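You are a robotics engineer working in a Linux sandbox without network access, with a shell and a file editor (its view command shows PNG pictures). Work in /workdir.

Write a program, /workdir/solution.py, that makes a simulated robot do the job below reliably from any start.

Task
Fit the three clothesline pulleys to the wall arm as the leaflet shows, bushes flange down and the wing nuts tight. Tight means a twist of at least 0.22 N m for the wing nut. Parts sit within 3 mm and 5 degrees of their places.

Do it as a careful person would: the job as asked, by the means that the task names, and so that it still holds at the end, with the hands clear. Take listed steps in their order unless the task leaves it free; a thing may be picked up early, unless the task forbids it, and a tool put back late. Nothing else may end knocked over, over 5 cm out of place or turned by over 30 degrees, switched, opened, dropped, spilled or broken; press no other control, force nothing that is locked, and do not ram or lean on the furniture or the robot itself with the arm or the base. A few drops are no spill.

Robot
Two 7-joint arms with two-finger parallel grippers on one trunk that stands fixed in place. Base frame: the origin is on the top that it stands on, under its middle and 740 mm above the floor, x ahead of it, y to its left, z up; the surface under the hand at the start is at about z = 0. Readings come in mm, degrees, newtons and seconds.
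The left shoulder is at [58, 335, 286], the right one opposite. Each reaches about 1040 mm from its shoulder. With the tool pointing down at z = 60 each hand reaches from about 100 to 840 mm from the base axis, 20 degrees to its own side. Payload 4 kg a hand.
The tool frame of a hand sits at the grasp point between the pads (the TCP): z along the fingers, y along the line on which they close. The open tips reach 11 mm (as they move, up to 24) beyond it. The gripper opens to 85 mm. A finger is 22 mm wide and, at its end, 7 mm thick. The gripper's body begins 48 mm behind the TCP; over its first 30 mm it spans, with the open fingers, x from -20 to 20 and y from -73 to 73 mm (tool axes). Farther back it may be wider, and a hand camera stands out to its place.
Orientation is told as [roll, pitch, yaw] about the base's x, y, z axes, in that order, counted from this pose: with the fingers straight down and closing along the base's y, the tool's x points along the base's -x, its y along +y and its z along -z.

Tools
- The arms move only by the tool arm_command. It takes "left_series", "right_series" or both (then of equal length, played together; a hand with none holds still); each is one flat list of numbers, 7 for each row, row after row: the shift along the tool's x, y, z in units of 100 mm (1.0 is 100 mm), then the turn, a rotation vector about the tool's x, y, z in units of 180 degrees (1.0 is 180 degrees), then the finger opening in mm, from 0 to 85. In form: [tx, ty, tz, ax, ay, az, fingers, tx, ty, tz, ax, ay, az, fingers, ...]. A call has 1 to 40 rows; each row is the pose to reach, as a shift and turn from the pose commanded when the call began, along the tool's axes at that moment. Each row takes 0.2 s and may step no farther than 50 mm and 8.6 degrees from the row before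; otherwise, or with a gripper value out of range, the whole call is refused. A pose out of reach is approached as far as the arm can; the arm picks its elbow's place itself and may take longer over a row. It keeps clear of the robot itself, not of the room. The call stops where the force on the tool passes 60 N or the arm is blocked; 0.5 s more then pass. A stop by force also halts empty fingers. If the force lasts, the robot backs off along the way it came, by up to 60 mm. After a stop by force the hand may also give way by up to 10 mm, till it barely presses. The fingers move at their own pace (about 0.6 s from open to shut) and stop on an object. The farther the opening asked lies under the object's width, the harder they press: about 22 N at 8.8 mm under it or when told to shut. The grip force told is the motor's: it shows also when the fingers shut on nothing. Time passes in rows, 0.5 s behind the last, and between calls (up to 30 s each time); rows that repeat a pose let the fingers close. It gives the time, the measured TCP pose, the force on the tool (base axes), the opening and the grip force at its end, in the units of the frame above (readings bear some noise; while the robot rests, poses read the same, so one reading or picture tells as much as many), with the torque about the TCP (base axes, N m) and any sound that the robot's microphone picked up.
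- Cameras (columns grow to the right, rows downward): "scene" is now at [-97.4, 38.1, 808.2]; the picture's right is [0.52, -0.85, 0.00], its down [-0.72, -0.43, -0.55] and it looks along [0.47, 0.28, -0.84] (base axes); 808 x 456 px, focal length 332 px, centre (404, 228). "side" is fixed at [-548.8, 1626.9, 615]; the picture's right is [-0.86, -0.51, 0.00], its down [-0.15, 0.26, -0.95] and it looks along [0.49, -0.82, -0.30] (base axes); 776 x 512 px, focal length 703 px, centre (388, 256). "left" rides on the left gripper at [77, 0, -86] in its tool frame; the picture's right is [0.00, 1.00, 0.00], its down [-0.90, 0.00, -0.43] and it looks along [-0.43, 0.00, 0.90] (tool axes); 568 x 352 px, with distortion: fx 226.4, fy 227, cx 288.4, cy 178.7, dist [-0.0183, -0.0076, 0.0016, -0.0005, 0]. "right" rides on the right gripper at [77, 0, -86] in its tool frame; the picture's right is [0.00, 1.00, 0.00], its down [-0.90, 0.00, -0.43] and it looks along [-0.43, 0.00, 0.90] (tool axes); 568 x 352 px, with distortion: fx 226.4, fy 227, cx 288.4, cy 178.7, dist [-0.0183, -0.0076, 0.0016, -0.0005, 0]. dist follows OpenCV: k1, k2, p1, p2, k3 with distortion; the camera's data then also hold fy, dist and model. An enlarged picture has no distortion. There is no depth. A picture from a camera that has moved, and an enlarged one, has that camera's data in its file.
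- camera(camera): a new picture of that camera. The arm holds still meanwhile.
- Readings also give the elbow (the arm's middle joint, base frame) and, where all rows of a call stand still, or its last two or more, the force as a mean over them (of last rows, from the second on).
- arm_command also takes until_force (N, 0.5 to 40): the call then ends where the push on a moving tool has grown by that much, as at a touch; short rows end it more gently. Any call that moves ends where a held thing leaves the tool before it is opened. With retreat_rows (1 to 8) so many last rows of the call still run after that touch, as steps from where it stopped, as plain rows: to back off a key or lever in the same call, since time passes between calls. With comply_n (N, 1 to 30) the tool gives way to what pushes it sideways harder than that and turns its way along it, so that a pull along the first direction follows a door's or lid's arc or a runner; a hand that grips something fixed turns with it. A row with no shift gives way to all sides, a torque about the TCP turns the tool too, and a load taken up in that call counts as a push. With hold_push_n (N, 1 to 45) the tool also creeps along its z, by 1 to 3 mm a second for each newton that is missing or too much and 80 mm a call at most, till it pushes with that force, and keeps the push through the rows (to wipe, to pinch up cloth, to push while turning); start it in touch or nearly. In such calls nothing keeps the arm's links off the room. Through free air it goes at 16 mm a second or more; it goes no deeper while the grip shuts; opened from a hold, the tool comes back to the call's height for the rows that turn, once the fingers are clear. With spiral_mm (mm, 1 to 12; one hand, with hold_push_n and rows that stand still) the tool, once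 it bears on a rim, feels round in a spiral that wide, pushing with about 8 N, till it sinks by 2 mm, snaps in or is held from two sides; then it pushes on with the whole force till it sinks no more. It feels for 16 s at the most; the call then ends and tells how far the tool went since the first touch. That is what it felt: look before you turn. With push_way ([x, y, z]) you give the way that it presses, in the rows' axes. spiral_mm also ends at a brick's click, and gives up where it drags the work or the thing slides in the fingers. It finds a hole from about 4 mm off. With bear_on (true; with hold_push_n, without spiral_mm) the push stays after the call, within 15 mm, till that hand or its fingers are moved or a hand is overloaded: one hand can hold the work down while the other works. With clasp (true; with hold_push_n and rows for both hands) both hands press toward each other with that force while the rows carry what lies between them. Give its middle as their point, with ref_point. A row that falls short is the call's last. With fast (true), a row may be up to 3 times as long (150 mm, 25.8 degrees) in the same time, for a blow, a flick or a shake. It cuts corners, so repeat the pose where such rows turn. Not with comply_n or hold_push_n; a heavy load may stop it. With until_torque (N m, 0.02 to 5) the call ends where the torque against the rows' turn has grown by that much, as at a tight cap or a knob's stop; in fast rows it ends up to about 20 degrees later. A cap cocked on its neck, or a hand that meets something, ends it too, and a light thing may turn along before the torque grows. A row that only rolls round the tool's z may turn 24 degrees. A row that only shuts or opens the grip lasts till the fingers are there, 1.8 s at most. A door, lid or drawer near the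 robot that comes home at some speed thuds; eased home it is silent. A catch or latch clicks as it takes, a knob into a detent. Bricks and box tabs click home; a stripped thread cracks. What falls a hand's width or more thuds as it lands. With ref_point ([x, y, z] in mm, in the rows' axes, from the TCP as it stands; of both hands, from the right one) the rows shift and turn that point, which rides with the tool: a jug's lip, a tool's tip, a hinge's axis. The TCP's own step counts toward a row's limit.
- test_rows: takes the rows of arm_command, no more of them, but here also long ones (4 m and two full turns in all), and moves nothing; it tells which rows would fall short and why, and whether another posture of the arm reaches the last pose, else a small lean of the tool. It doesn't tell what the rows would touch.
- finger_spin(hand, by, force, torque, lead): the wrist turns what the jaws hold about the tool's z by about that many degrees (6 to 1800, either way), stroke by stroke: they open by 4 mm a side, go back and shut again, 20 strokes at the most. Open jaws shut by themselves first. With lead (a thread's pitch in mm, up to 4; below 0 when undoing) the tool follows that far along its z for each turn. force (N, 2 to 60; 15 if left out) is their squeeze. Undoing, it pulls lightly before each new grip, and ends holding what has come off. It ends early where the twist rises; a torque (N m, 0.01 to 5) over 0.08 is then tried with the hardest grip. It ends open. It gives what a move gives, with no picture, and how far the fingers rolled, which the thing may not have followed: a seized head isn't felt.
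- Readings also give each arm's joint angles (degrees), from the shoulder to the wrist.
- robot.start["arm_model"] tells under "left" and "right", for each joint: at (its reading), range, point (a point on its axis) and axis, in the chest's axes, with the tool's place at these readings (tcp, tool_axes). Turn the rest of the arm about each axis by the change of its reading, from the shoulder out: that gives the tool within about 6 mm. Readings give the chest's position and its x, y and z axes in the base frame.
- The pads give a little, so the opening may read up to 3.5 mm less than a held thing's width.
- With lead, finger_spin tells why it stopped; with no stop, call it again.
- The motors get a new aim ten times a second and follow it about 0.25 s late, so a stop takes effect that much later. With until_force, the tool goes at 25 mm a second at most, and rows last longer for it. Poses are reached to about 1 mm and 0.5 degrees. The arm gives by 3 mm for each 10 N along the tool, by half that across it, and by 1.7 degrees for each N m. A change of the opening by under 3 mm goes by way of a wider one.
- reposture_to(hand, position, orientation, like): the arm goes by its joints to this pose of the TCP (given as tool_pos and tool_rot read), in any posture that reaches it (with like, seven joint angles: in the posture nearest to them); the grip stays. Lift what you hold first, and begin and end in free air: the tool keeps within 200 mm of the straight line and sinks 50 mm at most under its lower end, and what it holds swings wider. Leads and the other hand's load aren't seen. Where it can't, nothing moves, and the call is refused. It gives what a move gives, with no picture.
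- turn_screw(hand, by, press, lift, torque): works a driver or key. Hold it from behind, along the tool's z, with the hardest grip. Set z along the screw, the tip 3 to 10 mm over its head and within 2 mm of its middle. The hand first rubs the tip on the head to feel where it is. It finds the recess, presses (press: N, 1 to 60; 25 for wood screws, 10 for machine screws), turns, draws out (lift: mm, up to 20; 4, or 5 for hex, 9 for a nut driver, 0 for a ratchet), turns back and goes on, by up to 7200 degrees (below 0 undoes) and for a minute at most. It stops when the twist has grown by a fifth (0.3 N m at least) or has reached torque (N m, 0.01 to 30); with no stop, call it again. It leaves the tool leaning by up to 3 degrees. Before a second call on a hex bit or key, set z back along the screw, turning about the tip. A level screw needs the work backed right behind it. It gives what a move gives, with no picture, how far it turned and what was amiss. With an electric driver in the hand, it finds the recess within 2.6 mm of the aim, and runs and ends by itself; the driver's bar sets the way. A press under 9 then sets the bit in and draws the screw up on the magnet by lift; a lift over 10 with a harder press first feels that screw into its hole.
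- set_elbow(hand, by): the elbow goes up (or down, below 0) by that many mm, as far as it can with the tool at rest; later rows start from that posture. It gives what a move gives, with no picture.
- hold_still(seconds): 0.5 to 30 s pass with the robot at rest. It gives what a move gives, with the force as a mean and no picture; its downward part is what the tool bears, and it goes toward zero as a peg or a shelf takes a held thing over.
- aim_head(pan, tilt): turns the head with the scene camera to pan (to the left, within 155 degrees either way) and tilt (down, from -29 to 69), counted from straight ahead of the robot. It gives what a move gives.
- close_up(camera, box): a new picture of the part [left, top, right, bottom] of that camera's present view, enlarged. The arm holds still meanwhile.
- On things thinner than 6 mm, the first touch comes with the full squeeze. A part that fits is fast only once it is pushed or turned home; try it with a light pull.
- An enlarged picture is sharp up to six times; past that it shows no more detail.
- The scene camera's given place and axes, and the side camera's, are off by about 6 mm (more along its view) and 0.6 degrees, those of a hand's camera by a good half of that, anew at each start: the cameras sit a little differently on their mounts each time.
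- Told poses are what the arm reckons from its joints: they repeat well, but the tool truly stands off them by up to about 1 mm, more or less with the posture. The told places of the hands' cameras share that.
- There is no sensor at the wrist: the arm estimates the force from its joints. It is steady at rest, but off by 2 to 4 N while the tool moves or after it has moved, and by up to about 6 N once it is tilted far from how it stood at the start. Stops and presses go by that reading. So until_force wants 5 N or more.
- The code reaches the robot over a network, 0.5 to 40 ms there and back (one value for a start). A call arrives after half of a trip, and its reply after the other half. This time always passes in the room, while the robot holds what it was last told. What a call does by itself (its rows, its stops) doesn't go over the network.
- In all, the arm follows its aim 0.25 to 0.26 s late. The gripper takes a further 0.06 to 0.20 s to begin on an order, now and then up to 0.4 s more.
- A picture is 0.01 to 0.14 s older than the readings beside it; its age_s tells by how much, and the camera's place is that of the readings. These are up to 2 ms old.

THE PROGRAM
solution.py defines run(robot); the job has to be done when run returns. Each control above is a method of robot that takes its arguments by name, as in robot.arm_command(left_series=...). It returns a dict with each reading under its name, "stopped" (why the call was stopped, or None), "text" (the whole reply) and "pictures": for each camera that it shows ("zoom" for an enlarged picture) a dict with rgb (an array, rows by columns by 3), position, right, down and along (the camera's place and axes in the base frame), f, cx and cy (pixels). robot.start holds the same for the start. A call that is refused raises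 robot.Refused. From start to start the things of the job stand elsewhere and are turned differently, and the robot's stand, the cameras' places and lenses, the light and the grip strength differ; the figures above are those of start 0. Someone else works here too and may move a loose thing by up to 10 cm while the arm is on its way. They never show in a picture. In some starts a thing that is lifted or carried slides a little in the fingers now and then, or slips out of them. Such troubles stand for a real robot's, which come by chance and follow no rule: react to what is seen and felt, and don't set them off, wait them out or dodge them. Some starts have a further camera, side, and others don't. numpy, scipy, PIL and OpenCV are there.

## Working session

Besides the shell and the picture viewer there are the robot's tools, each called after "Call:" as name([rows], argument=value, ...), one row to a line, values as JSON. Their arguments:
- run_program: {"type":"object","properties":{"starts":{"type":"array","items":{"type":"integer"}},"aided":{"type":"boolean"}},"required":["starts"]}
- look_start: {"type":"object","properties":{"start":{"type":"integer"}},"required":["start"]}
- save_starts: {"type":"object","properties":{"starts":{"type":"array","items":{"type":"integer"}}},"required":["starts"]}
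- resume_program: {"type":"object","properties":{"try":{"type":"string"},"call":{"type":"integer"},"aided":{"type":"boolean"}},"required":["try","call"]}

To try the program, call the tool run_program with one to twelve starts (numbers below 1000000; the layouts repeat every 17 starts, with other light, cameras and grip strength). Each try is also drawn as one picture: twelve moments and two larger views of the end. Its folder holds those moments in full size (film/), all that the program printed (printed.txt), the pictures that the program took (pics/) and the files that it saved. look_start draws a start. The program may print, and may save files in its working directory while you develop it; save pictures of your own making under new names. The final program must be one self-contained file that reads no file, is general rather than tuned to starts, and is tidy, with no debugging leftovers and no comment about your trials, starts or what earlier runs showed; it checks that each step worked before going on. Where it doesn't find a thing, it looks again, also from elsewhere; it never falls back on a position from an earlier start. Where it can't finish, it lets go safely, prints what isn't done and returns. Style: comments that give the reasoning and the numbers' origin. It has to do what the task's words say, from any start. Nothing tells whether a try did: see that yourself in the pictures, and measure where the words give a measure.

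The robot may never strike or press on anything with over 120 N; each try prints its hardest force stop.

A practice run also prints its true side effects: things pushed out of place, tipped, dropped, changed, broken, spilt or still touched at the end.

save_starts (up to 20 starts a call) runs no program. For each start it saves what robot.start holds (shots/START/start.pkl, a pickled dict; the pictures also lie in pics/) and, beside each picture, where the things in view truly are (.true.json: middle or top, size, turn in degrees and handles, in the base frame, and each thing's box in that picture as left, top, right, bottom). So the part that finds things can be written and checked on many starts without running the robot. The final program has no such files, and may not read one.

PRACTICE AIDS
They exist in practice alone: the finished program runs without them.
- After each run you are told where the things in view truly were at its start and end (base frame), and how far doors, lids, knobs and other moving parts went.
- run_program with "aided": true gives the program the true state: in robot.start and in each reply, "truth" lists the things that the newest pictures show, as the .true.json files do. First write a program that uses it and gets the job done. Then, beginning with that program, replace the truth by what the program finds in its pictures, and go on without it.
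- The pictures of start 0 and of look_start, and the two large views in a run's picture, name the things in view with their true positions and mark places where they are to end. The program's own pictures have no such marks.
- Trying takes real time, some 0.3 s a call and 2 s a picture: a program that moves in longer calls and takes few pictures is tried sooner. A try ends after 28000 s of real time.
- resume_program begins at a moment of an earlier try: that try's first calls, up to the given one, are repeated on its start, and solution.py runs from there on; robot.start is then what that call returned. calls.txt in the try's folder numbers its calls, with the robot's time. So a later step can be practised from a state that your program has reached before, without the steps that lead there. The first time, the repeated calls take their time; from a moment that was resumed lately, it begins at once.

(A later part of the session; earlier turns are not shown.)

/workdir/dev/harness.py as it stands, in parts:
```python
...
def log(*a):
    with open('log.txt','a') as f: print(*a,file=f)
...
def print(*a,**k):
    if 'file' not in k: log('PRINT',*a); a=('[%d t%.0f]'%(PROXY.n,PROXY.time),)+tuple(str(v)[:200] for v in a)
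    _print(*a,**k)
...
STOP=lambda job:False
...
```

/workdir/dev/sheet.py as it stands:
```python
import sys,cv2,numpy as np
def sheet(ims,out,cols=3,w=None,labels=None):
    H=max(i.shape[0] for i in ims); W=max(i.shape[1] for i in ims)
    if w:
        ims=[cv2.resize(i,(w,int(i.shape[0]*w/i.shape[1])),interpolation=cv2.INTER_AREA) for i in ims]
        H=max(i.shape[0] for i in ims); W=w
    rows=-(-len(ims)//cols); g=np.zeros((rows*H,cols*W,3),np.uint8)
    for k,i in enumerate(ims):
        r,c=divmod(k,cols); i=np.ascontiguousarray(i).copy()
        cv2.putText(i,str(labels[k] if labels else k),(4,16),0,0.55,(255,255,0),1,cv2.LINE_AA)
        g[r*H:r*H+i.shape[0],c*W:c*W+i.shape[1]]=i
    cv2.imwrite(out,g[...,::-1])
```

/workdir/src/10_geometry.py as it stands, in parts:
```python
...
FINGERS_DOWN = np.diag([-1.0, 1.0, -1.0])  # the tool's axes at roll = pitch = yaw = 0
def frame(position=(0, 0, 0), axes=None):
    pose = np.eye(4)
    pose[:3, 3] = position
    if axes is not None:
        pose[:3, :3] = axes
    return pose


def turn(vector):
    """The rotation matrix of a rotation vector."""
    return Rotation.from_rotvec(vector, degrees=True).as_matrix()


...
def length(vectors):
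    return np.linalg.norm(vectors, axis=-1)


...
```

```bash
cd /workdir && sed -n 481,600p runs/015_start0/log.txt | sed 's/ q \[[^]]*\]//; s/arm_co //' | cut -c1-200
```

```text
MOUNT left 1
TRAVEL stance(left [348. 126.  83. 180.   0.   5.] q[ 40.  18.   0. 125.  -0.  37. -46.] cost 0.0)
   254 t396 repost l 0  [303.4, 122.2, 125.7] [-0.2, -0.1, -174.9] F [-1.0, 0.2, 0.0] T 0.13 op 40.5  
   256 t397 close_up {'camera': 'left', 'box': [0, 0, 568, 352]}
  locate wall arm 0.90 [346.2 148.5  -0.1  -0.   -0.  -84.9] moved [-0.2 -0.1 -0.1] true [347.0, 150.0] z0.0 yaw -85.0 tilt 0 0.0s
   257 t397 close_up {'camera': 'left', 'box': [235, 86, 343, 153]}
  locate stud 0.65 [348.2 126.    0.   -0.   -0.  -84.9] moved [-0.  -0.1  0. ] true [347.0, 150.0] z0.0 yaw -85.0 tilt 0 0.1s
REFIT_LOAD left
   258 t397 close_up {'camera': 'left', 'box': [192, 165, 388, 287]}
  locate wing nut 0.86 [ 303.1  120.9   95.6   -0.1   -0.1 -175.4] moved [-0.5 -1.1  0.1] true [304.0, 122.0] z96.0 yaw -85.0 tilt 0 0.1s
  locate wing nut 0.86 [ 303.3  120.9   95.9    0.2   -0.1 -175.1] moved [-0.3 -1.1  0.4] true [304.0, 122.0] z96.0 yaw -85.0 tilt 0 0.2s
   259 t400 l 9  [348.0, 127.8, 89.3] [0.3, 0.0, -174.5] F [-1.9, -0.3, 0.1] T 0.12 op 40.5  {"left joints allow a turn about the tool's z of": [280.0, -200.0]}
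   261 t402 l 5 {'until_force': 9.0} [349.0, 126.8, 81.9] [-0.2, -0.1, -174.5] F [-0.9, -0.1, 2.5] T -0.02 op 40.5  {"left joints allow a turn about the tool's z of": [280.0, -200.0]}
   262 t405 l 12  [349.9, 127.3, 81.3] [-0.2, -0.7, 95.6] F [-1.4, 4.8, 5.0] T 0.09 op 40.5  {"left joints allow a turn about the tool's z of": [190.0, -290.0]}
   263 t407 l 1  [350.0, 127.3, 81.3] [-0.2, -0.7, 95.6] F [0.0, 0.5, 1.2] T 0.03 op 55.3  {"left joints allow a turn about the tool's z of": [190.0, -290.0]}
   264 t408 l 3  [349.5, 125.0, 115.6] [-0.4, -0.3, 95.6] F [0.1, 1.1, -0.4] T -0.11 op 55.3  {"left joints allow a turn about the tool's z of": [200.0, -300.0]}
   266 t409 close_up {'camera': 'left', 'box': [213, 148, 370, 246]}
  locate wing nut 0.71 [348.6 125.8  52.   -0.    0.2  95.6] moved [ 0.4 -0.2 -0.5] true [349.0, 127.0] z52.0 yaw -175.0 tilt 0 0.3s
STEP at call 266 real 618 cpu 34 [3, 4, 3] [array([ 0. , -0.3,  4.8]), array([2.7, 1.9, 3.6])] loose 2
TIGHTEN 1
   267 t410 l 1  [349.4, 125.1, 115.2] [-0.3, -0.3, 95.6] F [0.0, 1.1, -0.5] T -0.08 op 55.3  {"left joints allow a turn about the tool's z of": [200.0, -300.0]}
TRAVEL stance(left [349. 126.  79. 180.   0. 180.] q[ 35.  23.   0. 120.  -0.  38. -45.] cost 0.0)
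   268 t414 repost l 0  [348.3, 125.8, 115.5] [0.0, 0.1, -169.9] F [-1.4, 0.1, 0.1] T 0.07 op 55.3  
   270 t415 close_up {'camera': 'left', 'box': [210, 146, 368, 244]}
  locate wing nut 0.84 [348.7 125.7  52.1  -0.1  -0.1  95.8] moved [ 0.1 -0.1  0.1] true [349.0, 127.0] z52.0 yaw -175.0 tilt 0 0.5s
   271 t418 l 8 {'until_force': 9.0} [348.3, 125.5, 79.2] [0.0, 0.1, -169.9] F [-1.3, 0.7, 0.5] T 0.05 op 55.3  {"left joints allow a turn about the tool's z of": [290.0, -200.0]}
   272 t419 l 1  [348.5, 125.8, 79.4] [0.0, 0.1, -174.3] F [-1.1, 1.1, 0.4] T 0.09 op 55.3  {"left joints allow a turn about the tool's z of": [280.0, -200.0]}
   273 t420 l 1  [348.2, 126.1, 79.5] [-0.1, 0.1, -174.3] F [-1.9, 3.0, 1.2] T 0.1 op 17.3  {"left joints allow a turn about the tool's z of": [280.0, -200.0]}
   274 t420 l 1  [348.2, 126.1, 79.5] [-0.1, 0.1, -174.3] F [-3.7, 4.5, 11.3] T 0.11 op 17.3  {"left joints allow a turn about the tool's z of": [280.0, -200.0]}
   275 t424 l 16 {'until_torque': 0.25} [348.5, 126.4, 78.6] [0.4, 0.0, 0.0] F [-4.1, 4.0, 12.2] T 0.0 op 16.3  {"left joints allow a turn about the tool's z of": [100.0, -360.0]}
   276 t426 l 1  [348.5, 126.3, 78.6] [0.4, 0.0, 0.0] F [-1.2, -0.6, 0.8] T -0.03 op 56.0  {"left joints allow a turn about the tool's z of": [100.0, -360.0]}
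   278 t427 close_up {'camera': 'left', 'box': [188, 168, 388, 292]}
  locate wing nut 0.83 [348.8 125.6  51.3  -0.   -0.1 -68.1] moved [ 0.1 -0.1 -0.2] true [349.0, 127.0] z52.0 yaw 22.0 tilt 0 0.3s
   279 t428 l 1 {'until_force': 9.0} [349.4, 125.2, 75.6] [-0.3, 0.2, 0.0] F [-0.9, -0.9, 0.6] T 0.06 op 55.7  {"left joints allow a turn about the tool's z of": [100.0, -360.0]}
   280 t431 l 16  [349.7, 125.1, 75.1] [0.2, -0.3, -169.7] F [-1.1, 0.9, -0.6] T 0.13 op 55.7  {"left joints allow a turn about the tool's z of": [290.0, -200.0]}
   281 t432 l 1  [348.8, 125.7, 75.1] [0.2, -0.2, -170.1] F [-1.4, 3.8, -0.4] T 0.08 op 18.1  {"left joints allow a turn about the tool's z of": [290.0, -200.0]}
   282 t433 l 1  [348.8, 125.7, 75.1] [0.2, -0.2, -170.1] F [-3.8, 4.4, 9.5] T 0.07 op 18.1  {"left joints allow a turn about the tool's z of": [290.0, -200.0]}
   283 t437 l 16 {'until_torque': 0.25} [350.4, 125.8, 74.0] [-0.3, -0.2, 0.4] F [1.6, 3.9, 8.7] T 0.1 op 17.3  {"left joints allow a turn about the tool's z of": [100.0, -360.0]}
   284 t438 l 1  [350.4, 125.8, 74.0] [-0.3, -0.2, 0.4] F [0.3, 0.7, 1.6] T 0.08 op 56.8  {"left joints allow a turn about the tool's z of": [100.0, -360.0]}
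   286 t440 close_up {'camera': 'left', 'box': [186, 167, 394, 296]}
  locate wing nut 0.83 [348.7 124.8  50.6   0.    0.  113.4] moved [-0.  -0.8 -0. ] true [349.0, 126.0] z51.0 yaw -157.0 tilt 0 0.3s
   287 t440 l 1 {'until_force': 9.0} [347.5, 124.3, 75.1] [-0.1, 0.4, -0.1] F [0.5, 0.4, 0.1] T 0.04 op 56.8  {"left joints allow a turn about the tool's z of": [100.0, -360.0]}
   288 t444 l 16  [347.2, 124.3, 74.7] [-0.1, -0.2, -170.1] F [0.2, 1.3, -0.9] T 0.12 op 56.8  {"left joints allow a turn about the tool's z of": [290.0, -200.0]}
   289 t445 l 1  [347.0, 125.2, 74.8] [-0.2, -0.1, -170.5] F [-0.6, 3.8, 0.3] T 0.07 op 18.1  {"left joints allow a turn about the tool's z of": [290.0, -200.0]}
   290 t446 l 1  [347.0, 125.2, 74.8] [-0.2, -0.1, -170.5] F [-3.1, 4.7, 10.0] T 0.08 op 18.1  {"left joints allow a turn about the tool's z of": [290.0, -200.0]}
   291 t450 l 16 {'until_torque': 0.25} [350.2, 122.7, 73.5] [0.0, -0.1, -0.4] F [2.8, -0.4, 6.0] T 0.09 op 17.3  {"left joints allow a turn about the tool's z of": [100.0, -360.0]}
   292 t451 l 1  [350.2, 122.7, 73.5] [0.0, -0.2, -0.4] F [-0.7, -0.5, 0.4] T 0.05 op 56.4  {"left joints allow a turn about the tool's z of": [100.0, -360.0]}
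   294 t452 close_up {'camera': 'left', 'box': [190, 168, 397, 296]}
  locate wing nut 0.83 [346.6 122.   50.1  -0.1  -0.2 -67.2] moved [-2.1 -2.8  0.2] true [347.0, 123.0] z50.0 yaw 23.0 tilt 0 0.3s
PRINT Trying anew: the wing nut is not seen on its stud.
   295 t454 l 4  [347.9, 124.5, 112.6] [-0.2, 0.2, -0.4] F [0.5, 0.5, -0.5] T 0.04 op 56.4  {"left joints allow a turn about the tool's z of": [100.0, -360.0]}
STEP at call 295 real 701 cpu 36 [3, 4, 3] [array([ 0. , -0.3,  4.8]), array([2.7, 1.9, 3.6])] loose 2
MEASURE_WALL_ARM
TRAVEL stance(left [ 336.    1.  220.  180.    0. -170.] q[ 50.  21.   0.  97.   0.  62. 120.] cost 0.0)
   296 t459 repost l 0  [336.2, 0.8, 220.7] [0.0, 0.0, 10.0] F [-2.1, 1.1, -0.5] T 0.06 op 56.4  
   298 t460 close_up {'camera': 'left', 'box': [0, 0, 568, 352]}
  find_deck -> (0.7600599, [348.31 121.85   0.     0.     0.   -85.  ]) 0.1s
  locate wall arm 0.60 [344.5 143.9  -0.4   0.   -0.  -85.3] moved [-2.  -0.4 -0.4] true [345.0, 146.0] z0.0 yaw -85.0 tilt 0 0.0s
  locate wall arm 0.40 [345.1 134.8   0.3  -0.   -0.   94.5] moved [-1.5 -4.4  0.3] true [345.0, 146.0] z0.0 yaw -85.0 tilt 0 0.0s
STEP at call 298 real 709 cpu 37 [3, 4, 3] [array([ 0. , -0.3,  4.8]), array([2.7, 1.9, 3.6])] loose 2
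TIGHTEN 1
TRAVEL stance(left [ 346.  121.   77.  180.    0. -150.] q[ 36.  23.   0. 120.  -0.  38. -76.] cost 0.0)
   299 t470 repost l 0  [346.5, 121.1, 115.9] [0.2, -0.1, -140.0] F [-0.7, 1.0, -0.2] T 0.09 op 56.4  
   301 t472 close_up {'camera': 'left', 'box': [211, 145, 366, 241]}
  locate wing nut 0.77 [346.6 122.   49.7  -0.    0.  -67. ] moved [0.3 0.5 0.2] true [347.0, 123.0] z50.0 yaw 23.0 tilt 0 0.6s
   302 t474 l 8 {'until_force': 9.0} [345.9, 122.2, 76.7] [-0.3, -0.1, -140.0] F [-0.4, -0.4, 0.2] T 0.17 op 56.4  {"left joints allow a turn about the tool's z of": [320.0, -170.0]}
   303 t475 l 2  [346.6, 122.6, 77.0] [-0.4, 0.0, -157.0] F [-1.5, -0.1, -0.8] T 0.15 op 56.4  {"left joints allow a turn about the tool's z of": [300.0, -180.0]}
   304 t476 l 1  [346.7, 122.5, 76.9] [-0.4, 0.0, -157.0] F [-1.2, -0.4, -0.4] T 0.14 op 17.7  {"left joints allow a turn about the tool's z of": [300.0, -180.0]}
   305 t477 l 1  [346.7, 122.4, 76.9] [-0.4, 0.0, -157.0] F [-3.1, 1.2, 9.8] T 0.15 op 17.7  {"left joints allow a turn about the tool's z of": [300.0, -180.0]}
   306 t481 l 15 {'until_torque': 0.25} [348.7, 123.5, 76.0] [0.3, -0.6, 30.2] F [1.2, 5.8, 10.3] T 0.03 op 17.7  {"left joints allow a turn about the tool's z of": [130.0, -360.0]}
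   307 t482 l 1  [348.7, 123.5, 75.9] [0.3, -0.6, 30.2] F [-1.7, 1.6, -0.3] T 0.03 op 56.8  {"left joints allow a turn about the tool's z of": [130.0, -360.0]}
   309 t483 close_up {'camera': 'left', 'box': [188, 163, 391, 289]}
  locate wing nut 0.84 [346.9 122.   49.4   0.1  -0.2 122.2] moved [0.2 0.1 0.3] true [347.0, 123.0] z50.0 yaw -148.0 tilt 0 0.4s
   310 t484 l 1 {'until_force': 9.0} [344.5, 120.6, 73.6] [-0.2, 0.4, 30.2] F [-0.4, 1.0, 1.1] T 0.03 op 56.8  {"left joints allow a turn about the tool's z of": [130.0, -360.0]}
   311 t488 l 16  [344.9, 121.0, 73.9] [0.0, -0.5, -148.0] F [-1.2, 1.9, 0.1] T 0.01 op 56.8  {"left joints allow a turn about the tool's z of": [310.0, -180.0]}
   312 t489 l 1  [344.8, 121.0, 73.3] [-0.1, -0.5, -147.9] F [-1.2, 1.5, 0.2] T 0.1 op 18.4  {"left joints allow a turn about the tool's z of": [310.0, -180.0]}
   313 t490 l 1  [344.8, 121.0, 73.3] [-0.1, -0.5, -147.9] F [-2.9, 2.6, 9.7] T 0.1 op 18.4  {"left joints allow a turn about the tool's z of": [310.0, -180.0]}
   314 t494 l 16 {'until_torque': 0.25} [347.4, 119.6, 72.5] [-0.3, 0.3, 29.9] F [2.2, 2.5, 10.0] T 0.02 op 17.3  {"left joints allow a turn about the tool's z of": [130.0, -360.0]}
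   315 t495 l 1  [347.4, 119.6, 72.4] [-0.3, 0.3, 29.9] F [-0.7, 1.5, 1.6] T 0.04 op 56.4  {"left joints allow a turn about the tool's z of": [130.0, -360.0]}
   317 t496 close_up {'camera': 'left', 'box': [192, 172, 397, 299]}
  locate wing nut 0.85 [345.5 118.5  48.8   0.   -0.1 -37.9] moved [-1.3 -3.5 -0. ] true [346.0, 119.0] z49.0 yaw 52.0 tilt 0 0.4s
PRINT Trying anew: the wing nut is not seen on its stud.
   318 t498 l 4  [344.4, 120.7, 112.7] [0.0, 0.7, 29.8] F [-1.1, -0.1, -0.3] T 0.0 op 56.4  {"left joints allow a turn about the tool's z of": [130.0, -360.0]}
STEP at call 318 real 770 cpu 39 [3, 4, 3] [array([ 0. , -0.3,  4.8]), array([2.7, 1.9, 3.6])] loose 2
MEASURE_WALL_ARM
TRAVEL stance(left [ 336.    1.  220.  180.    0. -170.] q[ 50.  21.   0.  97.   0.  62. 120.] cost 0.0)
   319 t503 repost l 0  [336.1, 0.8, 220.3] [0.1, 0.1, 10.2] F [-1.0, 0.9, 0.3] T 0.0 op 56.4  
   321 t504 close_up {'camera': 'left', 'box': [0, 0, 568, 352]}
  find_deck -> (0.75584644, [347.79 117.02  -0.42   0.     0.   -85.5 ]) 0.2s
  locate wall arm 0.62 [343.6 140.2  -0.7   0.   -0.  -85.6] moved [-2.5  0.7 -0.3] true [344.0, 142.0] z0.0 yaw -86.0 tilt 0 0.1s
  locate wall arm 0.44 [344.  135.2  -0.6  -0.    0.   94.3] moved [-2.3  0.8 -0.2] true [344.0, 142.0] z0.0 yaw -86.0 tilt 0 0.0s
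STEP at call 321 real 779 cpu 41 [3, 4, 3] [array([ 0. , -0.3,  4.8]), array([2.7, 1.9, 3.6])] loose 2
TIGHTEN 1
   322 t506 r 1  [459.9, -330.1, 379.9] [0.0, -0.1, 179.9] F [-0.7, -1.3, -0.8] T -0.01 op 56.0  {"right joints allow a turn about the tool's z of": [180.0, -180.0]}
TRAVEL stance(right [345. 118.  76. 180.   0. -75.] q[57. 41. -0. 84.  0. 55. 58.] cost 0.0)
MAKE_ROOM left stance(right [345. 118.  76. 180.   0. -75.] q[57. 41. -0. 84.  0. 55. 58.] cost 0.0)
   323 t511 repost l 0  [423.5, 331.1, 308.4] [0.2, 0.2, 120.1] F [-0.9, 0.3, -0.3] T 0.13 op 56.4  
   324 t515 repost l 0  [239.6, 544.8, 380.2] [0.2, 0.0, -130.3] F [0.0, 0.5, -0.2] T -0.05 op 56.4  
  make_room -> (arr(7,), arr(7,)) 1.4s
   325 t518 repost r 0  [344.9, 118.0, 115.9] [0.1, -0.1, -65.0] F [0.6, -0.9, -0.7] T -0.07 op 56.0  
   327 t519 close_up {'camera': 'right', 'box': [207, 141, 361, 236]}
  locate wing nut 0.76 [346.  119.1  49.4   0.2   0.2 -38.4] moved [0.7 1.3 1. ] true [346.0, 119.0] z49.0 yaw 52.0 tilt 0 0.6s
   328 t522 r 8 {'until_force': 9.0} [345.8, 119.0, 76.8] [0.1, 0.0, -65.1] F [0.7, -0.8, 0.0] T -0.07 op 56.0  {"right joints allow a turn about the tool's z of": [280.0, -160.0]}
   329 t524 r 6  [345.8, 119.2, 76.6] [-0.2, -0.1, -128.5] F [0.8, -0.7, 0.0] T -0.06 op 56.0  {"right joints allow a turn about the tool's z of": [210.0, -220.0]}
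   330 t525 r 1  [346.0, 119.1, 76.6] [-0.1, -0.1, -128.4] F [0.8, -1.7, -0.2] T -0.06 op 17.3  {"right joints allow a turn about the tool's z of": [210.0, -220.0]}
   331 t526 r 1  [346.0, 119.1, 76.5] [-0.1, -0.1, -128.4] F [-0.8, -3.8, 7.0] T -0.07 op 17.3  {"right joints allow a turn about the tool's z of": [210.0, -220.0]}
   332 t528 r 11 {'until_torque': 0.25} [346.2, 119.2, 76.1] [0.0, -0.3, 105.3] F [-0.9, -1.8, 7.2] T 0.0 op 17.3  {"right joints allow a turn about the tool's z of": [90.0, -350.0]}
   333 t530 r 1  [346.2, 119.2, 76.1] [0.0, -0.3, 105.3] F [1.0, -0.2, -0.5] T -0.01 op 56.4  {"right joints allow a turn about the tool's z of": [90.0, -350.0]}
   335 t531 close_up {'camera': 'right', 'box': [182, 161, 383, 286]}
  locate wing nut 0.74 [ 346.2  119.3   49.    -0.     0.  -164.1] moved [0.2 0.2 0. ] true [346.0, 119.0] z49.0 yaw -73.0 tilt 0 0.3s
   336 t532 r 1 {'until_force': 9.0} [345.9, 119.3, 72.7] [-0.1, 0.2, 105.3] F [1.8, 0.6, -1.8] T -0.06 op 56.4  {"right joints allow a turn about the tool's z of": [90.0, -350.0]}
   337 t536 r 16  [346.2, 119.0, 72.2] [0.0, -0.3, -74.4] F [0.1, -0.2, 0.2] T -0.02 op 56.4  {"right joints allow a turn about the tool's z of": [270.0, -170.0]}
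   338 t537 r 1  [346.0, 118.9, 72.6] [0.0, -0.3, -74.2] F [2.2, -1.2, 0.2] T -0.02 op 18.4  {"right joints allow a turn about the tool's z of": [270.0, -170.0]}
   339 t538 r 1  [346.1, 118.9, 72.6] [0.0, -0.3, -74.2] F [0.3, -3.5, 7.0] T -0.03 op 18.4  {"right joints allow a turn about the tool's z of": [270.0, -170.0]}
   340 t542 r 16 {'until_torque': 0.25} [345.9, 119.9, 72.1] [0.0, 0.3, 105.0] F [-2.1, -1.5, 7.8] T -0.14 op 18.4  {"right joints allow a turn about the tool's z of": [90.0, -350.0]}
   341 t543 r 1  [345.9, 119.8, 72.0] [0.0, 0.3, 105.0] F [0.0, -0.5, 0.2] T -0.17 op 56.4  {"right joints allow a turn about the tool's z of": [90.0, -350.0]}
   343 t544 close_up {'camera': 'right', 'box': [178, 163, 385, 291]}
  locate wing nut 0.71 [346.1 119.3  48.4  -0.    0.1  16.6] moved [-0.1  0.  -0. ] true [346.0, 119.0] z48.0 yaw 107.0 tilt 0 0.3s
   344 t545 r 1 {'until_force': 9.0} [346.3, 119.1, 72.0] [0.0, 0.3, 105.0] F [0.3, 0.3, 0.1] T -0.16 op 56.4  {"right joints allow a turn about the tool's z of": [90.0, -350.0]}
   345 t549 r 16  [346.1, 119.1, 71.8] [0.0, 0.1, -73.7] F [1.0, -1.0, 0.0] T 0.02 op 56.4  {"right joints allow a turn about the tool's z of": [270.0, -170.0]}
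```

```bash
cd /workdir && cat dev/dbg.py && cat > dev/aim.py <<'EOF'
import sys,json,glob
sys.path.insert(0,'dev')
from dbg import *
def pose(r,h):
    return frame(r[h+'_tool_pos'],Rotation.from_euler('xyz',r[h+'_tool_rot'],degrees=True).as_matrix()@FINGERS_DOWN)
def analyse(folder,rebase):
    out=[]; cmd={}; last={}; since={'left':[], 'right':[]}
    for line in open(folder+'/calls.jsonl'):
        c=json.loads(line); r=c['r']; a=c['args']
        if c['name']=='hold_still':
            for h in ('left','right'):
                since[h].append('hold')
                if rebase=='hold' and h in cmd: cmd[h]=pose(r,h)
            continue
        if c['name']=='reposture_to':
            h=a['hand']; cmd[h]=frame(a['position'],Rotation.from_euler('xyz',a['orientation'],degrees=True).as_matrix()@FINGERS_DOWN)
            out.append((c['n'],'repost','',(pose(r,h)-cmd[h])[:3,3],r[h+'_ft_force'],0)); since[h]=['repost']; continue
        if c['name']=='arm_command':
            h='left' if 'left_series' in a else 'right'
            s=np.array(a[h+'_series']).reshape(-1,7)[-1]
            if h in cmd:
                cmd[h]=cmd[h]@frame(s[:3]*100,turn(s[3:6]*180))
                out.append((c['n'],'still' if not np.any(np.abs(s[:6])>1e-6) else 'move',','.join(since[h]),(pose(r,h)-cmd[h])[:3,3],r[h+'_ft_force'],r['stopped']))
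            if r['stopped'] or h not in cmd: cmd[h]=pose(r,h)
            since[h]=[]
    return out
if __name__=='__main__':
    for rebase in ('hold','never'):
        rows=[o for f in glob.glob('runs/015_*') for o in analyse(f,rebase)]
        for key in sorted({(o[1],o[2]) for o in rows}):
            e=np.array([o[3] for o in rows if (o[1],o[2])==key and not o[5] and length(o[4])<4])
            if len(e)>8: print(rebase,key,len(e),'rms',np.sqrt((e**2).mean(0)).round(2),'med',np.median(length(e)).round(2))
EOF
python3 dev/aim.py
```

```text
import sys,pickle,glob,os,json,time
sys.path.insert(0,'/workdir/dev')
from sheet import sheet
for f in sorted(glob.glob('/workdir/src/*.py')): exec(compile(open(f).read(),f,'exec'))
np.set_printoptions(suppress=True,precision=2,linewidth=170)
def draw(view,shape,pose,screens=(),im=None,col=(255,0,0),k=1):
    if im is None: im=cv2.resize(view.rgb,None,fx=k,fy=k,interpolation=cv2.INTER_CUBIC)
    P,_=edges_in_view(view,shape,pose,screens)
    for u in view.project(apply(pose,P)):
        if abs(u).max()<5000: cv2.circle(im,tuple(np.round(((u+.5)*k-.5)*16).astype(int)),12,col,-1,cv2.LINE_AA,4)
    return im
def six(T): return np.r_[T[:3,3],Rotation.from_matrix(T[:3,:3]).as_euler('xyz',degrees=True)]
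hold ('move', '') 363 rms [0.68 0.75 1.98] med 0.68
hold ('move', 'hold') 141 rms [1.22 1.18 3.4 ] med 3.97
hold ('move', 'repost,hold') 165 rms [0.41 0.38 0.41] med 0.63
hold ('repost', '') 522 rms [3.64 2.09 0.33] med 0.51
hold ('still', '') 341 rms [0.79 0.83 2.12] med 0.98
hold ('still', 'hold') 49 rms [0.08 0.11 0.23] med 0.1
never ('move', '') 363 rms [0.39 0.35 0.39] med 0.52
never ('move', 'hold') 141 rms [0.32 0.32 0.71] med 0.58
never ('move', 'repost,hold') 165 rms [0.29 0.29 0.33] med 0.45
never ('repost', '') 522 rms [3.64 2.09 0.33] med 0.51
never ('still', '') 341 rms [0.87 0.87 2.22] med 0.65
never ('still', 'hold') 49 rms [0.35 0.3  0.24] med 0.47
```

```bash
cd /workdir && cat > dev/aim2.py <<'EOF'
from aim import *
for f in sorted(glob.glob('runs/015_*')):
    rows=analyse(f,'never')
    for k,o in enumerate(rows):
        if o[1]=='repost' and length(o[3])>3: print(f,o)
    n=0
    for k,o in enumerate(rows):
        if o[5] and n<7:
            n+=1
            print(f[-7:],o[0],str(o[5])[:50],o[3].round(1),o[4],'| next',[(p[1],p[3].round(1).tolist(),p[4][2]) for p in rows[k+1:k+3]])
EOF
python3 dev/aim2.py | cut -c1-230
```

```text
_start0 388 stopped in row 8 (right hand): the torque grew by  [ 1.6 -0.   5.5] [-1.2, -2.3, -1.1] | next [('move', [-0.1, 0.0, 0.1], 0.8), ('move', [-0.4, -0.1, 0.1], 1.0)]
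_start0 538 stopped in row 4 (right hand): the torque grew by  [1.3 0.6 5.7] [1.0, 0.5, 0.9] | next [('move', [0.2, -0.1, 0.1], -0.8), ('move', [0.3, -0.2, 0.2], -0.2)]
_start0 699 stopped in row 3 (right hand): the torque grew by  [-0.4  0.8  5.7] [1.4, 0.8, 0.7] | next [('move', [0.1, -0.1, 0.1], 0.1), ('move', [0.2, -0.3, 0.2], 0.5)]
start10 218 stopped in row 20 (right hand): the force on the t [ 0.4  0.9 16.9] [-0.3, 1.2, -2.7] | next [('move', [-0.8, -1.0, 0.3], -2.4), ('repost', [-0.0, 0.1, 0.7], -1.8)]
start10 227 stopped in row 20 (right hand): the force on the t [-0.2  0.3 16.9] [0.2, -0.4, -1.2] | next [('move', [0.2, -0.7, -0.2], -2.3), ('repost', [-0.4, -0.3, 0.4], -0.9)]
start10 436 stopped in row 4 (right hand): the torque grew by  [-0.4  1.2  6.2] [-0.3, -0.5, -1.1] | next [('move', [0.0, 0.0, 0.1], 0.4), ('move', [0.1, 0.0, 0.1], -0.6)]
start10 603 stopped in row 2 (left hand): the torque grew by t [-0.1 -0.3  5.4] [-1.0, -3.0, 0.5] | next [('move', [0.5, 0.2, 0.0], -2.3), ('move', [0.8, 0.5, 0.0], -3.1)]
start10 623 stopped in row 3 (left hand): the torque grew by t [2.3 0.7 4.3] [0.8, -2.3, -0.7] | next [('move', [-0.1, 0.0, 0.1], -0.1), ('move', [-0.1, 0.0, 0.2], 0.0)]
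runs/015_start13 (138, 'repost', '', array([50.63, 36.11,  0.78]), [0.0, 0.6, 0.1], 0)
_start4 94 stopped in row 19 (left hand): the force on the to [ 0.5 -0.1  1.7] [0.8, 0.7, 1.8] | next [('still', [0.0, 0.0, 0.0], 1.1), ('move', [0.0, 0.4, 0.7], -0.6)]
_start4 199 stopped in row 22 (left hand): the force on the to [0.2 0.5 2.6] [1.2, -0.6, 1.3] | next [('still', [0.0, 0.0, -0.1], 1.2), ('move', [-0.5, -0.6, 0.5], -0.4)]
_start4 221 stopped in row 19 (right hand): the force on the t [ 0.3  0.5 16.7] [-1.0, 0.2, 1.8] | next [('move', [-0.3, -0.3, 0.4], -1.6), ('repost', [-0.1, -0.2, -1.1], -0.9)]
_start4 230 stopped in row 20 (right hand): the force on the t [ 0.6  0.8 16.9] [1.2, -0.2, 1.3] | next [('move', [0.3, -0.2, -0.1], -1.3), ('repost', [-0.0, 0.1, -0.1], -1.5)]
_start4 261 stopped in row 22 (left hand): the force on the to [-0.3  0.3  1.6] [1.0, 0.6, 1.1] | next [('still', [0.0, 0.0, 0.0], 0.5), ('move', [0.5, -0.7, 0.5], 0.8)]
_start4 341 stopped in row 10 (left hand): the torque grew by  [-0.5  3.3  3.8] [-1.1, -0.6, 0.5] | next [('move', [0.1, 0.1, 0.0], 0.3), ('move', [0.1, 0.2, 0.0], 2.4)]
_start4 443 stopped in row 4 (right hand): the torque grew by  [1.5 0.9 7.4] [-2.9, 2.1, -0.1] | next [('move', [0.1, 0.0, 0.0], -1.4), ('move', [0.2, 0.0, 0.0], -0.5)]
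_start5 285 stopped in row 17 (left hand): the force on the to [ 0.3 -0.2 16.7] [-1.9, -0.1, 1.1] | next [('move', [-0.4, 0.3, -0.3], 0.4), ('repost', [0.2, -0.6, 1.0], 0.5)]
_start5 420 stopped in row 9 (right hand): the torque grew by  [ 1.9 -0.2  4.9] [-3.6, 2.1, 0.1] | next [('move', [0.1, -0.1, 0.0], -0.9), ('move', [0.1, -0.2, 0.0], -0.7)]
_start5 448 stopped in row 7 (right hand): the torque grew by  [0.7 0.6 5.8] [-1.8, 1.7, 0.5] | next [('move', [0.0, 0.0, 0.0], 0.5), ('move', [0.0, -0.1, 0.0], 1.3)]
_start5 476 stopped in row 8 (right hand): the torque grew by  [1.4 0.7 6.2] [-3.0, 0.5, 3.5] | next [('move', [0.1, -0.1, 0.2], 2.5), ('move', [0.2, -0.1, 0.4], 3.1)]
_start5 614 stopped in row 12 (right hand): the torque grew by [ 5.  -1.1  7.4] [-1.8, 2.2, 1.7] | next [('move', [0.1, -0.2, -0.1], 1.2), ('move', [0.1, -0.4, -0.1], -0.1)]
_start5 642 stopped in row 3 (right hand): the torque grew by  [-0.1  0.4  6.9] [-3.4, 0.2, 2.4] | next [('move', [0.1, 0.0, 0.2], 2.6), ('move', [0.3, -0.3, 0.2], 1.3)]
runs/015_start9 (267, 'repost', '', array([-65.51, -30.58,  -0.19]), [0.0, 0.5, -0.2], 0)
```

```bash
cd /workdir && cat > dev/lg.sh <<'EOF'
#!/bin/bash
# lg.sh run from to : log between call numbers
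awk -v a=$2 -v b=$3 '/^   [0-9]+ t/{n=$1} n>=a && n<=b' /workdir/runs/$1/log.txt | sed 's/ q \[[^]]*\]//; s/arm_co //; s/{"[a-z]* joints allow[^}]*}//; s/stopped in row/STOP/; s/([a-z]* hand): the//; s/.until_force.: 9.0/f/; s/.until_torque.: 0.25/t/; s/  */ /g; s/, /,/g' | grep -v "close_up\|kinds_by" | cut -c1-${4:-170}
EOF
chmod +x dev/lg.sh; dev/lg.sh 015_start10 209 240; echo; dev/lg.sh 015_start10 405 440 | grep -v "op 5[5-7]"
```

```text
 209 t340 r 1 [444.3,-52.7,30.1] [-0.2,0.2,168.7] F [0.4,1.4,-2.0] T 0.12 op 63.2 
 210 t342 r 9 [444.6,-52.9,126.6] [-0.2,0.2,168.7] F [0.9,-0.7,-2.4] T -0.16 op 63.2 
MOUNT right 1
TRAVEL stance(right [304. 285. 39. 180. 0. -1.] q[ 72. 55. 0. 51. -0. 73. -74.] cost 0.0)
 211 t345 repost r 0 [258.8,286.5,126.0] [0.1,0.0,178.4] F [0.8,-1.1,0.1] T -0.09 op 63.2 
 locate wall arm 0.89 [333.3 284.6 -0. -0. 0. 178.6] moved [ 7.1 0.3 -0. ] true [325.0,284.0] z0.0 yaw 178.0 tilt 0 0.0s
 locate stud 0.57 [304.6 285.6 0. 0. -0. 178.6] moved [-6.2 0.4 0. ] true [325.0,284.0] z0.0 yaw 178.0 tilt 0 0.1s
REFIT_LOAD right
 locate line guard 0.71 [258.1 286.5 96.3 0.2 -0. 178.9] moved [-0.7 0.3 0.1] true [258.0,286.0] z96.0 yaw -1.0 tilt 0 0.1s
 locate line guard 0.70 [258.4 286.5 96.6 0.4 0.1 179.2] moved [-0.4 0.2 0.4] true [258.0,286.0] z96.0 yaw -1.0 tilt 0 0.3s
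 216 t349 r 9 [305.0,285.7,88.4] [-0.3,-0.1,178.4] F [0.4,-1.2,-2.5] T 0.08 op 63.2 
 218 t354 r 22 {f} [305.9,285.6,54.1] [-0.4,0.0,178.1] F [-0.3,1.2,-2.7] T -0.02 op 63.2 STOP 20 force on the tool changed by as much as was asked; the commanded pose now
 219 t356 r 6 [305.1,284.6,126.3] [0.0,0.2,178.1] F [1.8,-1.4,-2.4] T -0.1 op 63.2 
TRAVEL stance(right [ 305. 285. 39. -180. -0. -2.] q[ 72. 55. 0. 51. -0. 73. -74.] cost 0.0)
 220 t357 repost r 0 [260.3,286.8,126.6] [-0.1,0.2,178.1] F [0.9,0.7,-1.8] T -0.04 op 63.2 
 locate wall arm 0.91 [334.9 284.3 0.1 0. 0. 178.6] moved [ 7.8 -0.7 0.1] true [325.0,284.0] z0.0 yaw 178.0 tilt 0 0.0s
 locate stud 0.45 [306.7 285. -0. -0. -0. 178.6] moved [-5.8 0.1 -0. ] true [325.0,284.0] z0.0 yaw 178.0 tilt 0 0.1s
REFIT_LOAD right
 locate line guard 0.72 [259.4 286.7 96.1 0.2 0.1 178.5] moved [ 0. -0.2 0.1] true [259.0,287.0] z96.0 yaw -2.0 tilt 0 0.1s
 locate line guard 0.70 [260. 286.6 96.7 0.3 0.2 178.6] moved [ 0.6 -0.4 0.6] true [259.0,287.0] z96.0 yaw -2.0 tilt 0 0.3s
 225 t361 r 9 [307.7,284.8,87.7] [-0.4,-0.1,178.1] F [2.6,-0.4,-3.8] T 0.18 op 63.2 
 227 t367 r 22 {f} [307.1,285.1,54.2] [-0.3,0.1,178.2] F [0.2,-0.4,-1.2] T -0.04 op 63.2 STOP 20 force on the tool changed by as much as was asked; the commanded pose now
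 228 t368 r 6 [307.3,284.4,125.7] [-0.2,0.1,178.2] F [0.8,0.3,-2.3] T -0.17 op 63.2 
TRAVEL stance(right [ 307. 285. 38. -180. -0. -2.] q[ 72. 55. 0. 51. 0. 73. -74.] cost 0.0)
 229 t370 repost r 0 [261.9,286.0,126.3] [-0.3,0.1,178.2] F [1.6,-1.5,-0.9] T -0.14 op 63.2 
 locate wall arm 0.93 [327.8 284.3 -0. -0. 0. 178.6] moved [-1.4 -0.1 -0. ] true [325.0,284.0] z0.0 yaw 178.0 tilt 0 0.0s
 locate stud 0.61 [303.4 285.1 0. -0. 0.1 178.6] moved [-1.9 0.2 0. ] true [325.0,284.0] z0.0 yaw 178.0 tilt 0 0.1s
REFIT_LOAD right
 locate line guard 0.71 [261.4 286.3 96.3 -0.1 0.1 178.8] moved [0. 0. 0.] true [261.0,286.0] z96.0 yaw -2.0 tilt 0 0.1s
 locate line guard 0.70 [261.6 286.3 96.4 0.1 0.2 178.9] moved [0.2 0. 0.2] true [261.0,286.0] z96.0 yaw -2.0 tilt 0 0.3s
 234 t374 r 9 [304.1,284.6,88.3] [-0.3,0.1,178.2] F [-0.6,-0.5,-2.8] T 0.1 op 63.2 
 236 t380 r 22 {f} [304.2,284.7,39.2] [-0.3,0.1,178.2] F [1.7,-3.0,2.7] T 0.1 op 63.2 
 237 t381 r 1 [304.0,284.8,36.2] [-0.2,-0.1,177.9] F [2.1,0.3,-2.1] T 0.02 op 78.8 
 238 t382 r 7 [304.2,284.7,109.8] [-0.3,-0.1,177.9] F [1.3,-1.4,-2.7] T -0.1 op 78.8 
 locate line guard 0.75 [304.2 285.1 8.7 -0.1 0.9 177.6] moved [0.8 0. 0.1] true [303.0,285.0] z9.0 yaw -2.0 tilt 0 0.1s
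STEP at call 240 real 592 cpu 32 [3,3,2] [array([-0.2,0.9,-1.2]),array([-2. ,1. ,-0.5])] loose 4
SEARCH guard
PLAN guard
 plan -> (guard[271. -40. 0. 7.],2,(right,10),(right,10)) 0.1s
PICK right guard[271. -40. 0. 7.] 10

 locate wing nut 0.83 [296.7 301. 45.3 0. 0.2 150.4] moved [-0.9 1.8 -0. ] true [297.0,300.0] z46.0 yaw 61.0 tilt 0 0.3s
 408 t670 l 1 [298.6,303.2,69.6] [-0.1,-0.2,-119.8] F [3.3,-0.4,-0.4] T -0.11 op 18.4 
 409 t671 l 1 [298.6,303.2,69.6] [-0.1,-0.2,-119.8] F [1.3,-0.1,11.3] T -0.07 op 18.4 
 410 t675 l 16 {t} [295.6,300.8,69.3] [0.1,0.0,59.7] F [-3.2,-6.3,17.7] T -0.02 op 18.4 
 locate wing nut 0.84 [295.7 304.9 44.6 0. -0.1 -29.4] moved [-1. 3.9 -0.1] true [296.0,304.0] z45.0 yaw -119.0 tilt 0 0.3s
PRINT Trying anew: the wing nut is not seen on its stud.
STEP at call 414 real 1053 cpu 51 [3,4,3] [array([-0.2,0.9,-1.2]),array([-2. ,1. ,-0.5])] loose 2
MEASURE_WALL_ARM
TRAVEL stance(left [ 340. 330. 380. -180. 0. -120.] q[ -0. -5. 0. 98. 0. 87. 120.] cost 0.0)
 find_deck -> (0.8631408,[334.08 298.24 -0.04 0. 0. -6.5 ]) 0.1s
 locate wall arm 0.44 [301.9 302.7 -0. -0. -0. -6.1] moved [-9.8 2.1 0. ] true [319.0,301.0] z0.0 yaw 174.0 tilt 0 0.0s
 locate wall arm 0.51 [319.2 300.9 -0.1 -0. 0. 174. ] moved [ 2.5 0.5 -0. ] true [319.0,301.0] z0.0 yaw 174.0 tilt 0 0.0s
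STEP at call 417 real 1062 cpu 53 [3,4,3] [array([-0.2,0.9,-1.2]),array([-2. ,1. ,-0.5])] loose 2
TIGHTEN 1
TRAVEL stance(right [297. 303. 72. 180. 0. -45.] q[69. 61. -0. 41. 0. 78. 76.] cost 0.0)
MAKE_ROOM left stance(right [297. 303. 72. 180. 0. -45.] q[69. 61. -0. 41. 0. 78. 76.] cost 0.0)
 make_room -> (arr(7,),arr(7,)) 0.0s
 locate wing nut 0.68 [297.7 303.3 45.2 -0.1 0.2 -29. ] moved [0.8 0. 0.5] true [296.0,304.0] z45.0 yaw -119.0 tilt 0 0.5s
 426 t706 r 1 [297.3,303.8,72.4] [-0.1,0.0,-119.2] F [-2.7,-1.3,-3.1] T -0.06 op 17.6 
 427 t707 r 1 [297.3,303.7,72.4] [-0.2,0.2,-119.2] F [-3.2,-2.0,1.2] T -0.05 op 17.6 
 428 t709 r 9 {t} [297.3,303.3,72.2] [-0.3,-0.2,135.7] F [-2.0,-4.3,1.7] T 0.14 op 17.6 
 locate wing nut 0.73 [ 296.9 304.3 44.9 0. 0.2 -133.2] moved [-0.8 1. 0.1] true [296.0,304.0] z45.0 yaw 136.0 tilt 0 0.3s
 434 t718 r 1 [297.5,304.0,70.2] [-0.4,-0.1,-43.6] F [-1.5,-0.5,-0.4] T -0.1 op 18.0 
 435 t718 r 1 [297.5,304.0,70.2] [-0.4,-0.1,-43.6] F [-2.1,-3.2,5.7] T -0.1 op 18.0 
 436 t720 r 16 {t} [297.2,305.3,70.5] [-0.4,0.1,-74.4] F [-0.3,-0.5,-1.1] T -0.13 op 16.7 STOP 4 torque grew by the amount asked; the commanded pose is now the measured o
 437 t721 r 1 [297.2,305.3,70.6] [-0.4,0.1,-76.3] F [0.8,-0.7,0.4] T 0.23 op 16.7 
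 438 t721 r 1 [297.3,305.3,70.6] [-0.2,0.0,-79.2] F [2.1,0.1,-0.6] T 0.16 op 16.7 
 439 t722 r 1 [297.4,305.2,70.6] [-0.2,-0.2,-82.1] F [1.2,-2.0,-0.5] T 0.36 op 17.3 
 440 t723 r 1 [297.4,305.2,70.6] [-0.1,-0.2,-85.1] F [0.5,-0.6,-0.8] T 0.27 op 17.3 
```

```bash
cd /workdir && dev/lg.sh 015_start10 440 446; dev/lg.sh 015_start10 585 630 | grep -v "op 5[5-7]" | grep -v "PLAN\|SEARCH\|STEP\|PRINT"; for s in 4 5 10 0; do echo "== $s"; grep "locate wall arm" runs/015_start$s/log.txt | awk '{print $(NF-7),$(NF-6),$(NF-3)}' | uniq | tr '\n' ';'; done
```

```text
 440 t723 r 1 [297.4,305.2,70.6] [-0.1,-0.2,-85.1] F [0.5,-0.6,-0.8] T 0.27 op 17.3 
 441 t724 r 1 [297.4,305.4,70.7] [0.0,0.0,-88.1] F [1.3,0.3,-4.3] T 0.46 op 17.3 
 442 t725 r 1 [297.5,305.4,70.6] [-0.5,-0.2,-89.1] F [-1.2,-0.2,-3.2] T -0.08 op 32.0 
 443 t726 r 5 [297.5,305.5,119.8] [-0.5,-0.1,-89.1] F [-1.3,-0.2,-2.4] T -0.22 op 32.0 
STEP at call 443 real 1124 cpu 54 [3,4,3] [array([-0.2,0.9,-1.2]),array([-2. ,1. ,-0.5])] loose 2
SEARCH wing nut
PLAN wing nut
 plan -> (wing nut[ 202. -241. 0. -43.],0,(left,0),(left,0)) 0.5s
PICK left wing nut[ 202. -241. 0. -43.] 0
 444 t728 l 1 [-9.5,724.0,219.7] [0.2,-0.2,-80.1] F [0.2,0.9,-1.4] T -0.08 op 61.2 
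TRAVEL stance(left [ 202. -241. 30. 180. 0. -43.] q[ 76. 48. -0. 70. 0. 62. -33.] cost 0.0)
MAKE_ROOM right stance(left [ 202. -241. 30. 180. 0. -43.] q[ 76. 48. -0. 70. 0. 62. -33.] cost 0.0)
 445 t732 repost r 0 [339.8,-330.5,379.7] [-0.2,0.2,-180.0] F [1.1,-0.6,-0.4] T -0.16 op 32.0 
 make_room -> (arr(7,),arr(7,),arr(7,)) 0.0s
 446 t733 repost l 0 [109.4,605.4,219.8] [-0.1,-0.1,-101.9] F [-0.4,-1.2,-1.7] T -0.01 op 61.2 
 585 t994 l 1 [383.8,300.9,69.4] [0.1,-0.2,-119.8] F [2.5,-2.0,-0.3] T -0.12 op 18.4 
 586 t995 l 1 [383.8,300.9,69.4] [0.1,-0.2,-119.8] F [0.6,-1.5,9.4] T -0.1 op 18.4 
 587 t999 l 16 {t} [384.1,302.0,69.3] [-0.2,-0.3,59.9] F [1.9,0.5,10.5] T -0.03 op 18.4 
 locate wing nut 0.81 [382.9 303. 44.8 -0. -0. -28.5] moved [-0.6 0.6 -0. ] true [383.0,302.0] z45.0 yaw -118.0 tilt 0 0.3s
 593 t1008 l 1 [382.7,301.6,69.4] [-0.3,-0.3,-119.0] F [2.8,-3.0,3.1] T -0.14 op 18.4 
 594 t1008 l 1 [382.7,301.6,69.4] [-0.3,-0.3,-119.0] F [-0.7,-3.9,16.2] T -0.16 op 18.4 
 595 t1012 l 16 {t} [382.6,301.8,69.3] [0.0,0.2,60.4] F [0.0,-1.4,16.3] T 0.08 op 17.3 
 locate wing nut 0.80 [381.8 303.5 44.5 0. 0.1 174.4] moved [-1.1 0.6 0.3] true [382.0,302.0] z45.0 yaw 84.0 tilt 0 0.4s
 601 t1021 l 1 [379.8,303.8,65.6] [0.0,-0.2,-109.5] F [2.1,-2.0,-0.8] T 0.49 op 31.1 
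 602 t1021 l 1 [379.8,303.8,65.6] [0.0,-0.1,-109.5] F [0.7,-1.1,10.7] T 0.47 op 31.1 
 603 t1022 l 16 {t} [379.3,303.7,65.8] [0.1,-0.3,-108.9] F [-1.0,-3.0,0.5] T 0.33 op 28.4 STOP 2 torque grew by the amount asked; the commanded pose is now the measured o
 604 t1023 l 1 [379.8,303.9,65.8] [0.1,-0.3,-112.0] F [0.1,-0.3,-2.3] T 0.21 op 28.4 
 605 t1024 l 1 [380.1,304.2,65.8] [0.1,-0.3,-114.9] F [0.3,-0.6,-3.1] T 0.26 op 28.4 
 606 t1024 l 1 [380.4,304.7,65.9] [0.0,-0.3,-117.9] F [0.4,-1.1,-3.1] T 0.32 op 28.4 
 607 t1025 l 1 [380.8,303.6,66.0] [0.0,-0.3,-121.1] F [-1.8,-1.7,-2.7] T 0.25 op 28.4 
 608 t1026 l 1 [380.7,303.8,66.0] [0.0,-0.3,-124.1] F [-1.4,0.0,-2.0] T 0.27 op 28.4 
 609 t1027 l 1 [381.1,303.9,66.0] [0.0,-0.3,-127.0] F [1.5,-0.7,-2.6] T 0.26 op 28.4 
 610 t1027 l 1 [379.7,304.0,65.8] [0.0,-0.3,-129.9] F [0.5,-1.9,-2.2] T 0.21 op 28.4 
 611 t1028 l 1 [379.9,303.9,65.8] [0.0,-0.3,-133.2] F [0.0,-2.2,0.6] T 0.3 op 28.4 
 612 t1029 l 1 [379.9,304.1,65.8] [0.0,-0.3,-136.1] F [-2.1,-2.2,-1.7] T 0.23 op 28.4 
 613 t1030 l 1 [380.1,304.4,65.8] [0.0,-0.3,-139.1] F [-0.6,0.3,-1.4] T 0.28 op 28.4 
 614 t1030 l 1 [380.4,304.5,65.8] [0.0,-0.2,-142.1] F [-0.5,-0.7,-1.4] T 0.19 op 28.4 
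 615 t1031 l 1 [380.5,304.6,65.8] [0.0,-0.2,-145.1] F [-1.1,-0.7,-2.3] T 0.29 op 28.4 
 locate wing nut 0.77 [380.4 305.1 44.4 -0. -0.1 129.6] moved [-1.4 1.6 0. ] true [381.0,305.0] z45.0 yaw 39.0 tilt 0 0.3s
 621 t1037 l 1 [380.9,304.5,71.7] [0.0,-0.2,-140.7] F [-0.8,-2.3,-0.9] T -0.06 op 17.6 
 622 t1037 l 1 [380.9,304.5,71.7] [0.1,-0.2,-140.7] F [-3.2,-1.5,9.8] T -0.05 op 17.6 
 623 t1039 l 14 {t} [382.0,305.0,71.9] [-0.1,0.1,-168.4] F [0.8,-2.3,-0.7] T -0.19 op 16.4 STOP 3 torque grew by the amount asked; the commanded pose is now the measured 
 624 t1040 l 1 [381.9,305.0,72.0] [0.0,0.1,-170.7] F [-0.5,-1.6,-0.1] T 0.33 op 16.4 
 625 t1040 l 1 [381.9,305.0,72.1] [0.0,0.1,-173.7] F [0.3,-3.5,0.0] T 0.35 op 16.4 
 626 t1041 l 1 [381.9,305.1,72.1] [0.1,0.0,-176.5] F [-1.1,-1.3,-1.1] T 0.46 op 16.4 
 627 t1042 l 1 [381.8,305.0,72.0] [0.1,0.0,-177.5] F [-1.1,-0.6,-0.2] T 0.04 op 31.1 
 628 t1044 l 4 [381.2,305.3,119.6] [0.1,0.1,-177.5] F [-0.6,0.0,-1.4] T -0.29 op 31.1 
== 4
[330.0, 335.0] 131.0;[331.0, 331.0] 131.0;[333.0, 326.0] 130.0;== 5
[186.0, 176.0] 172.0;[187.0, 176.0] 172.0;[183.0, 177.0] 172.0;[184.0, 180.0] 170.0;[187.0, 178.0] 170.0;[188.0, 179.0] 170.0;== 10
[325.0, 285.0] 178.0;[325.0, 284.0] 178.0;[324.0, 294.0] 176.0;[319.0, 301.0] 174.0;[319.0, 302.0] 174.0;[314.0, 305.0] 174.0;[310.0, 308.0] 174.0;[303.0, 309.0] 174.0;== 0
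[347.0, 150.0] -85.0;[345.0, 146.0] -85.0;[344.0, 142.0] -86.0;[345.0, 142.0] -86.0;[344.0, 147.0] -86.0;[340.0, 151.0] -87.0;[339.0, 151.0] -87.0;[337.0, 145.0] -87.0;[337.0, 138.0] -87.0;[335.0, 146.0] -87.0;
```

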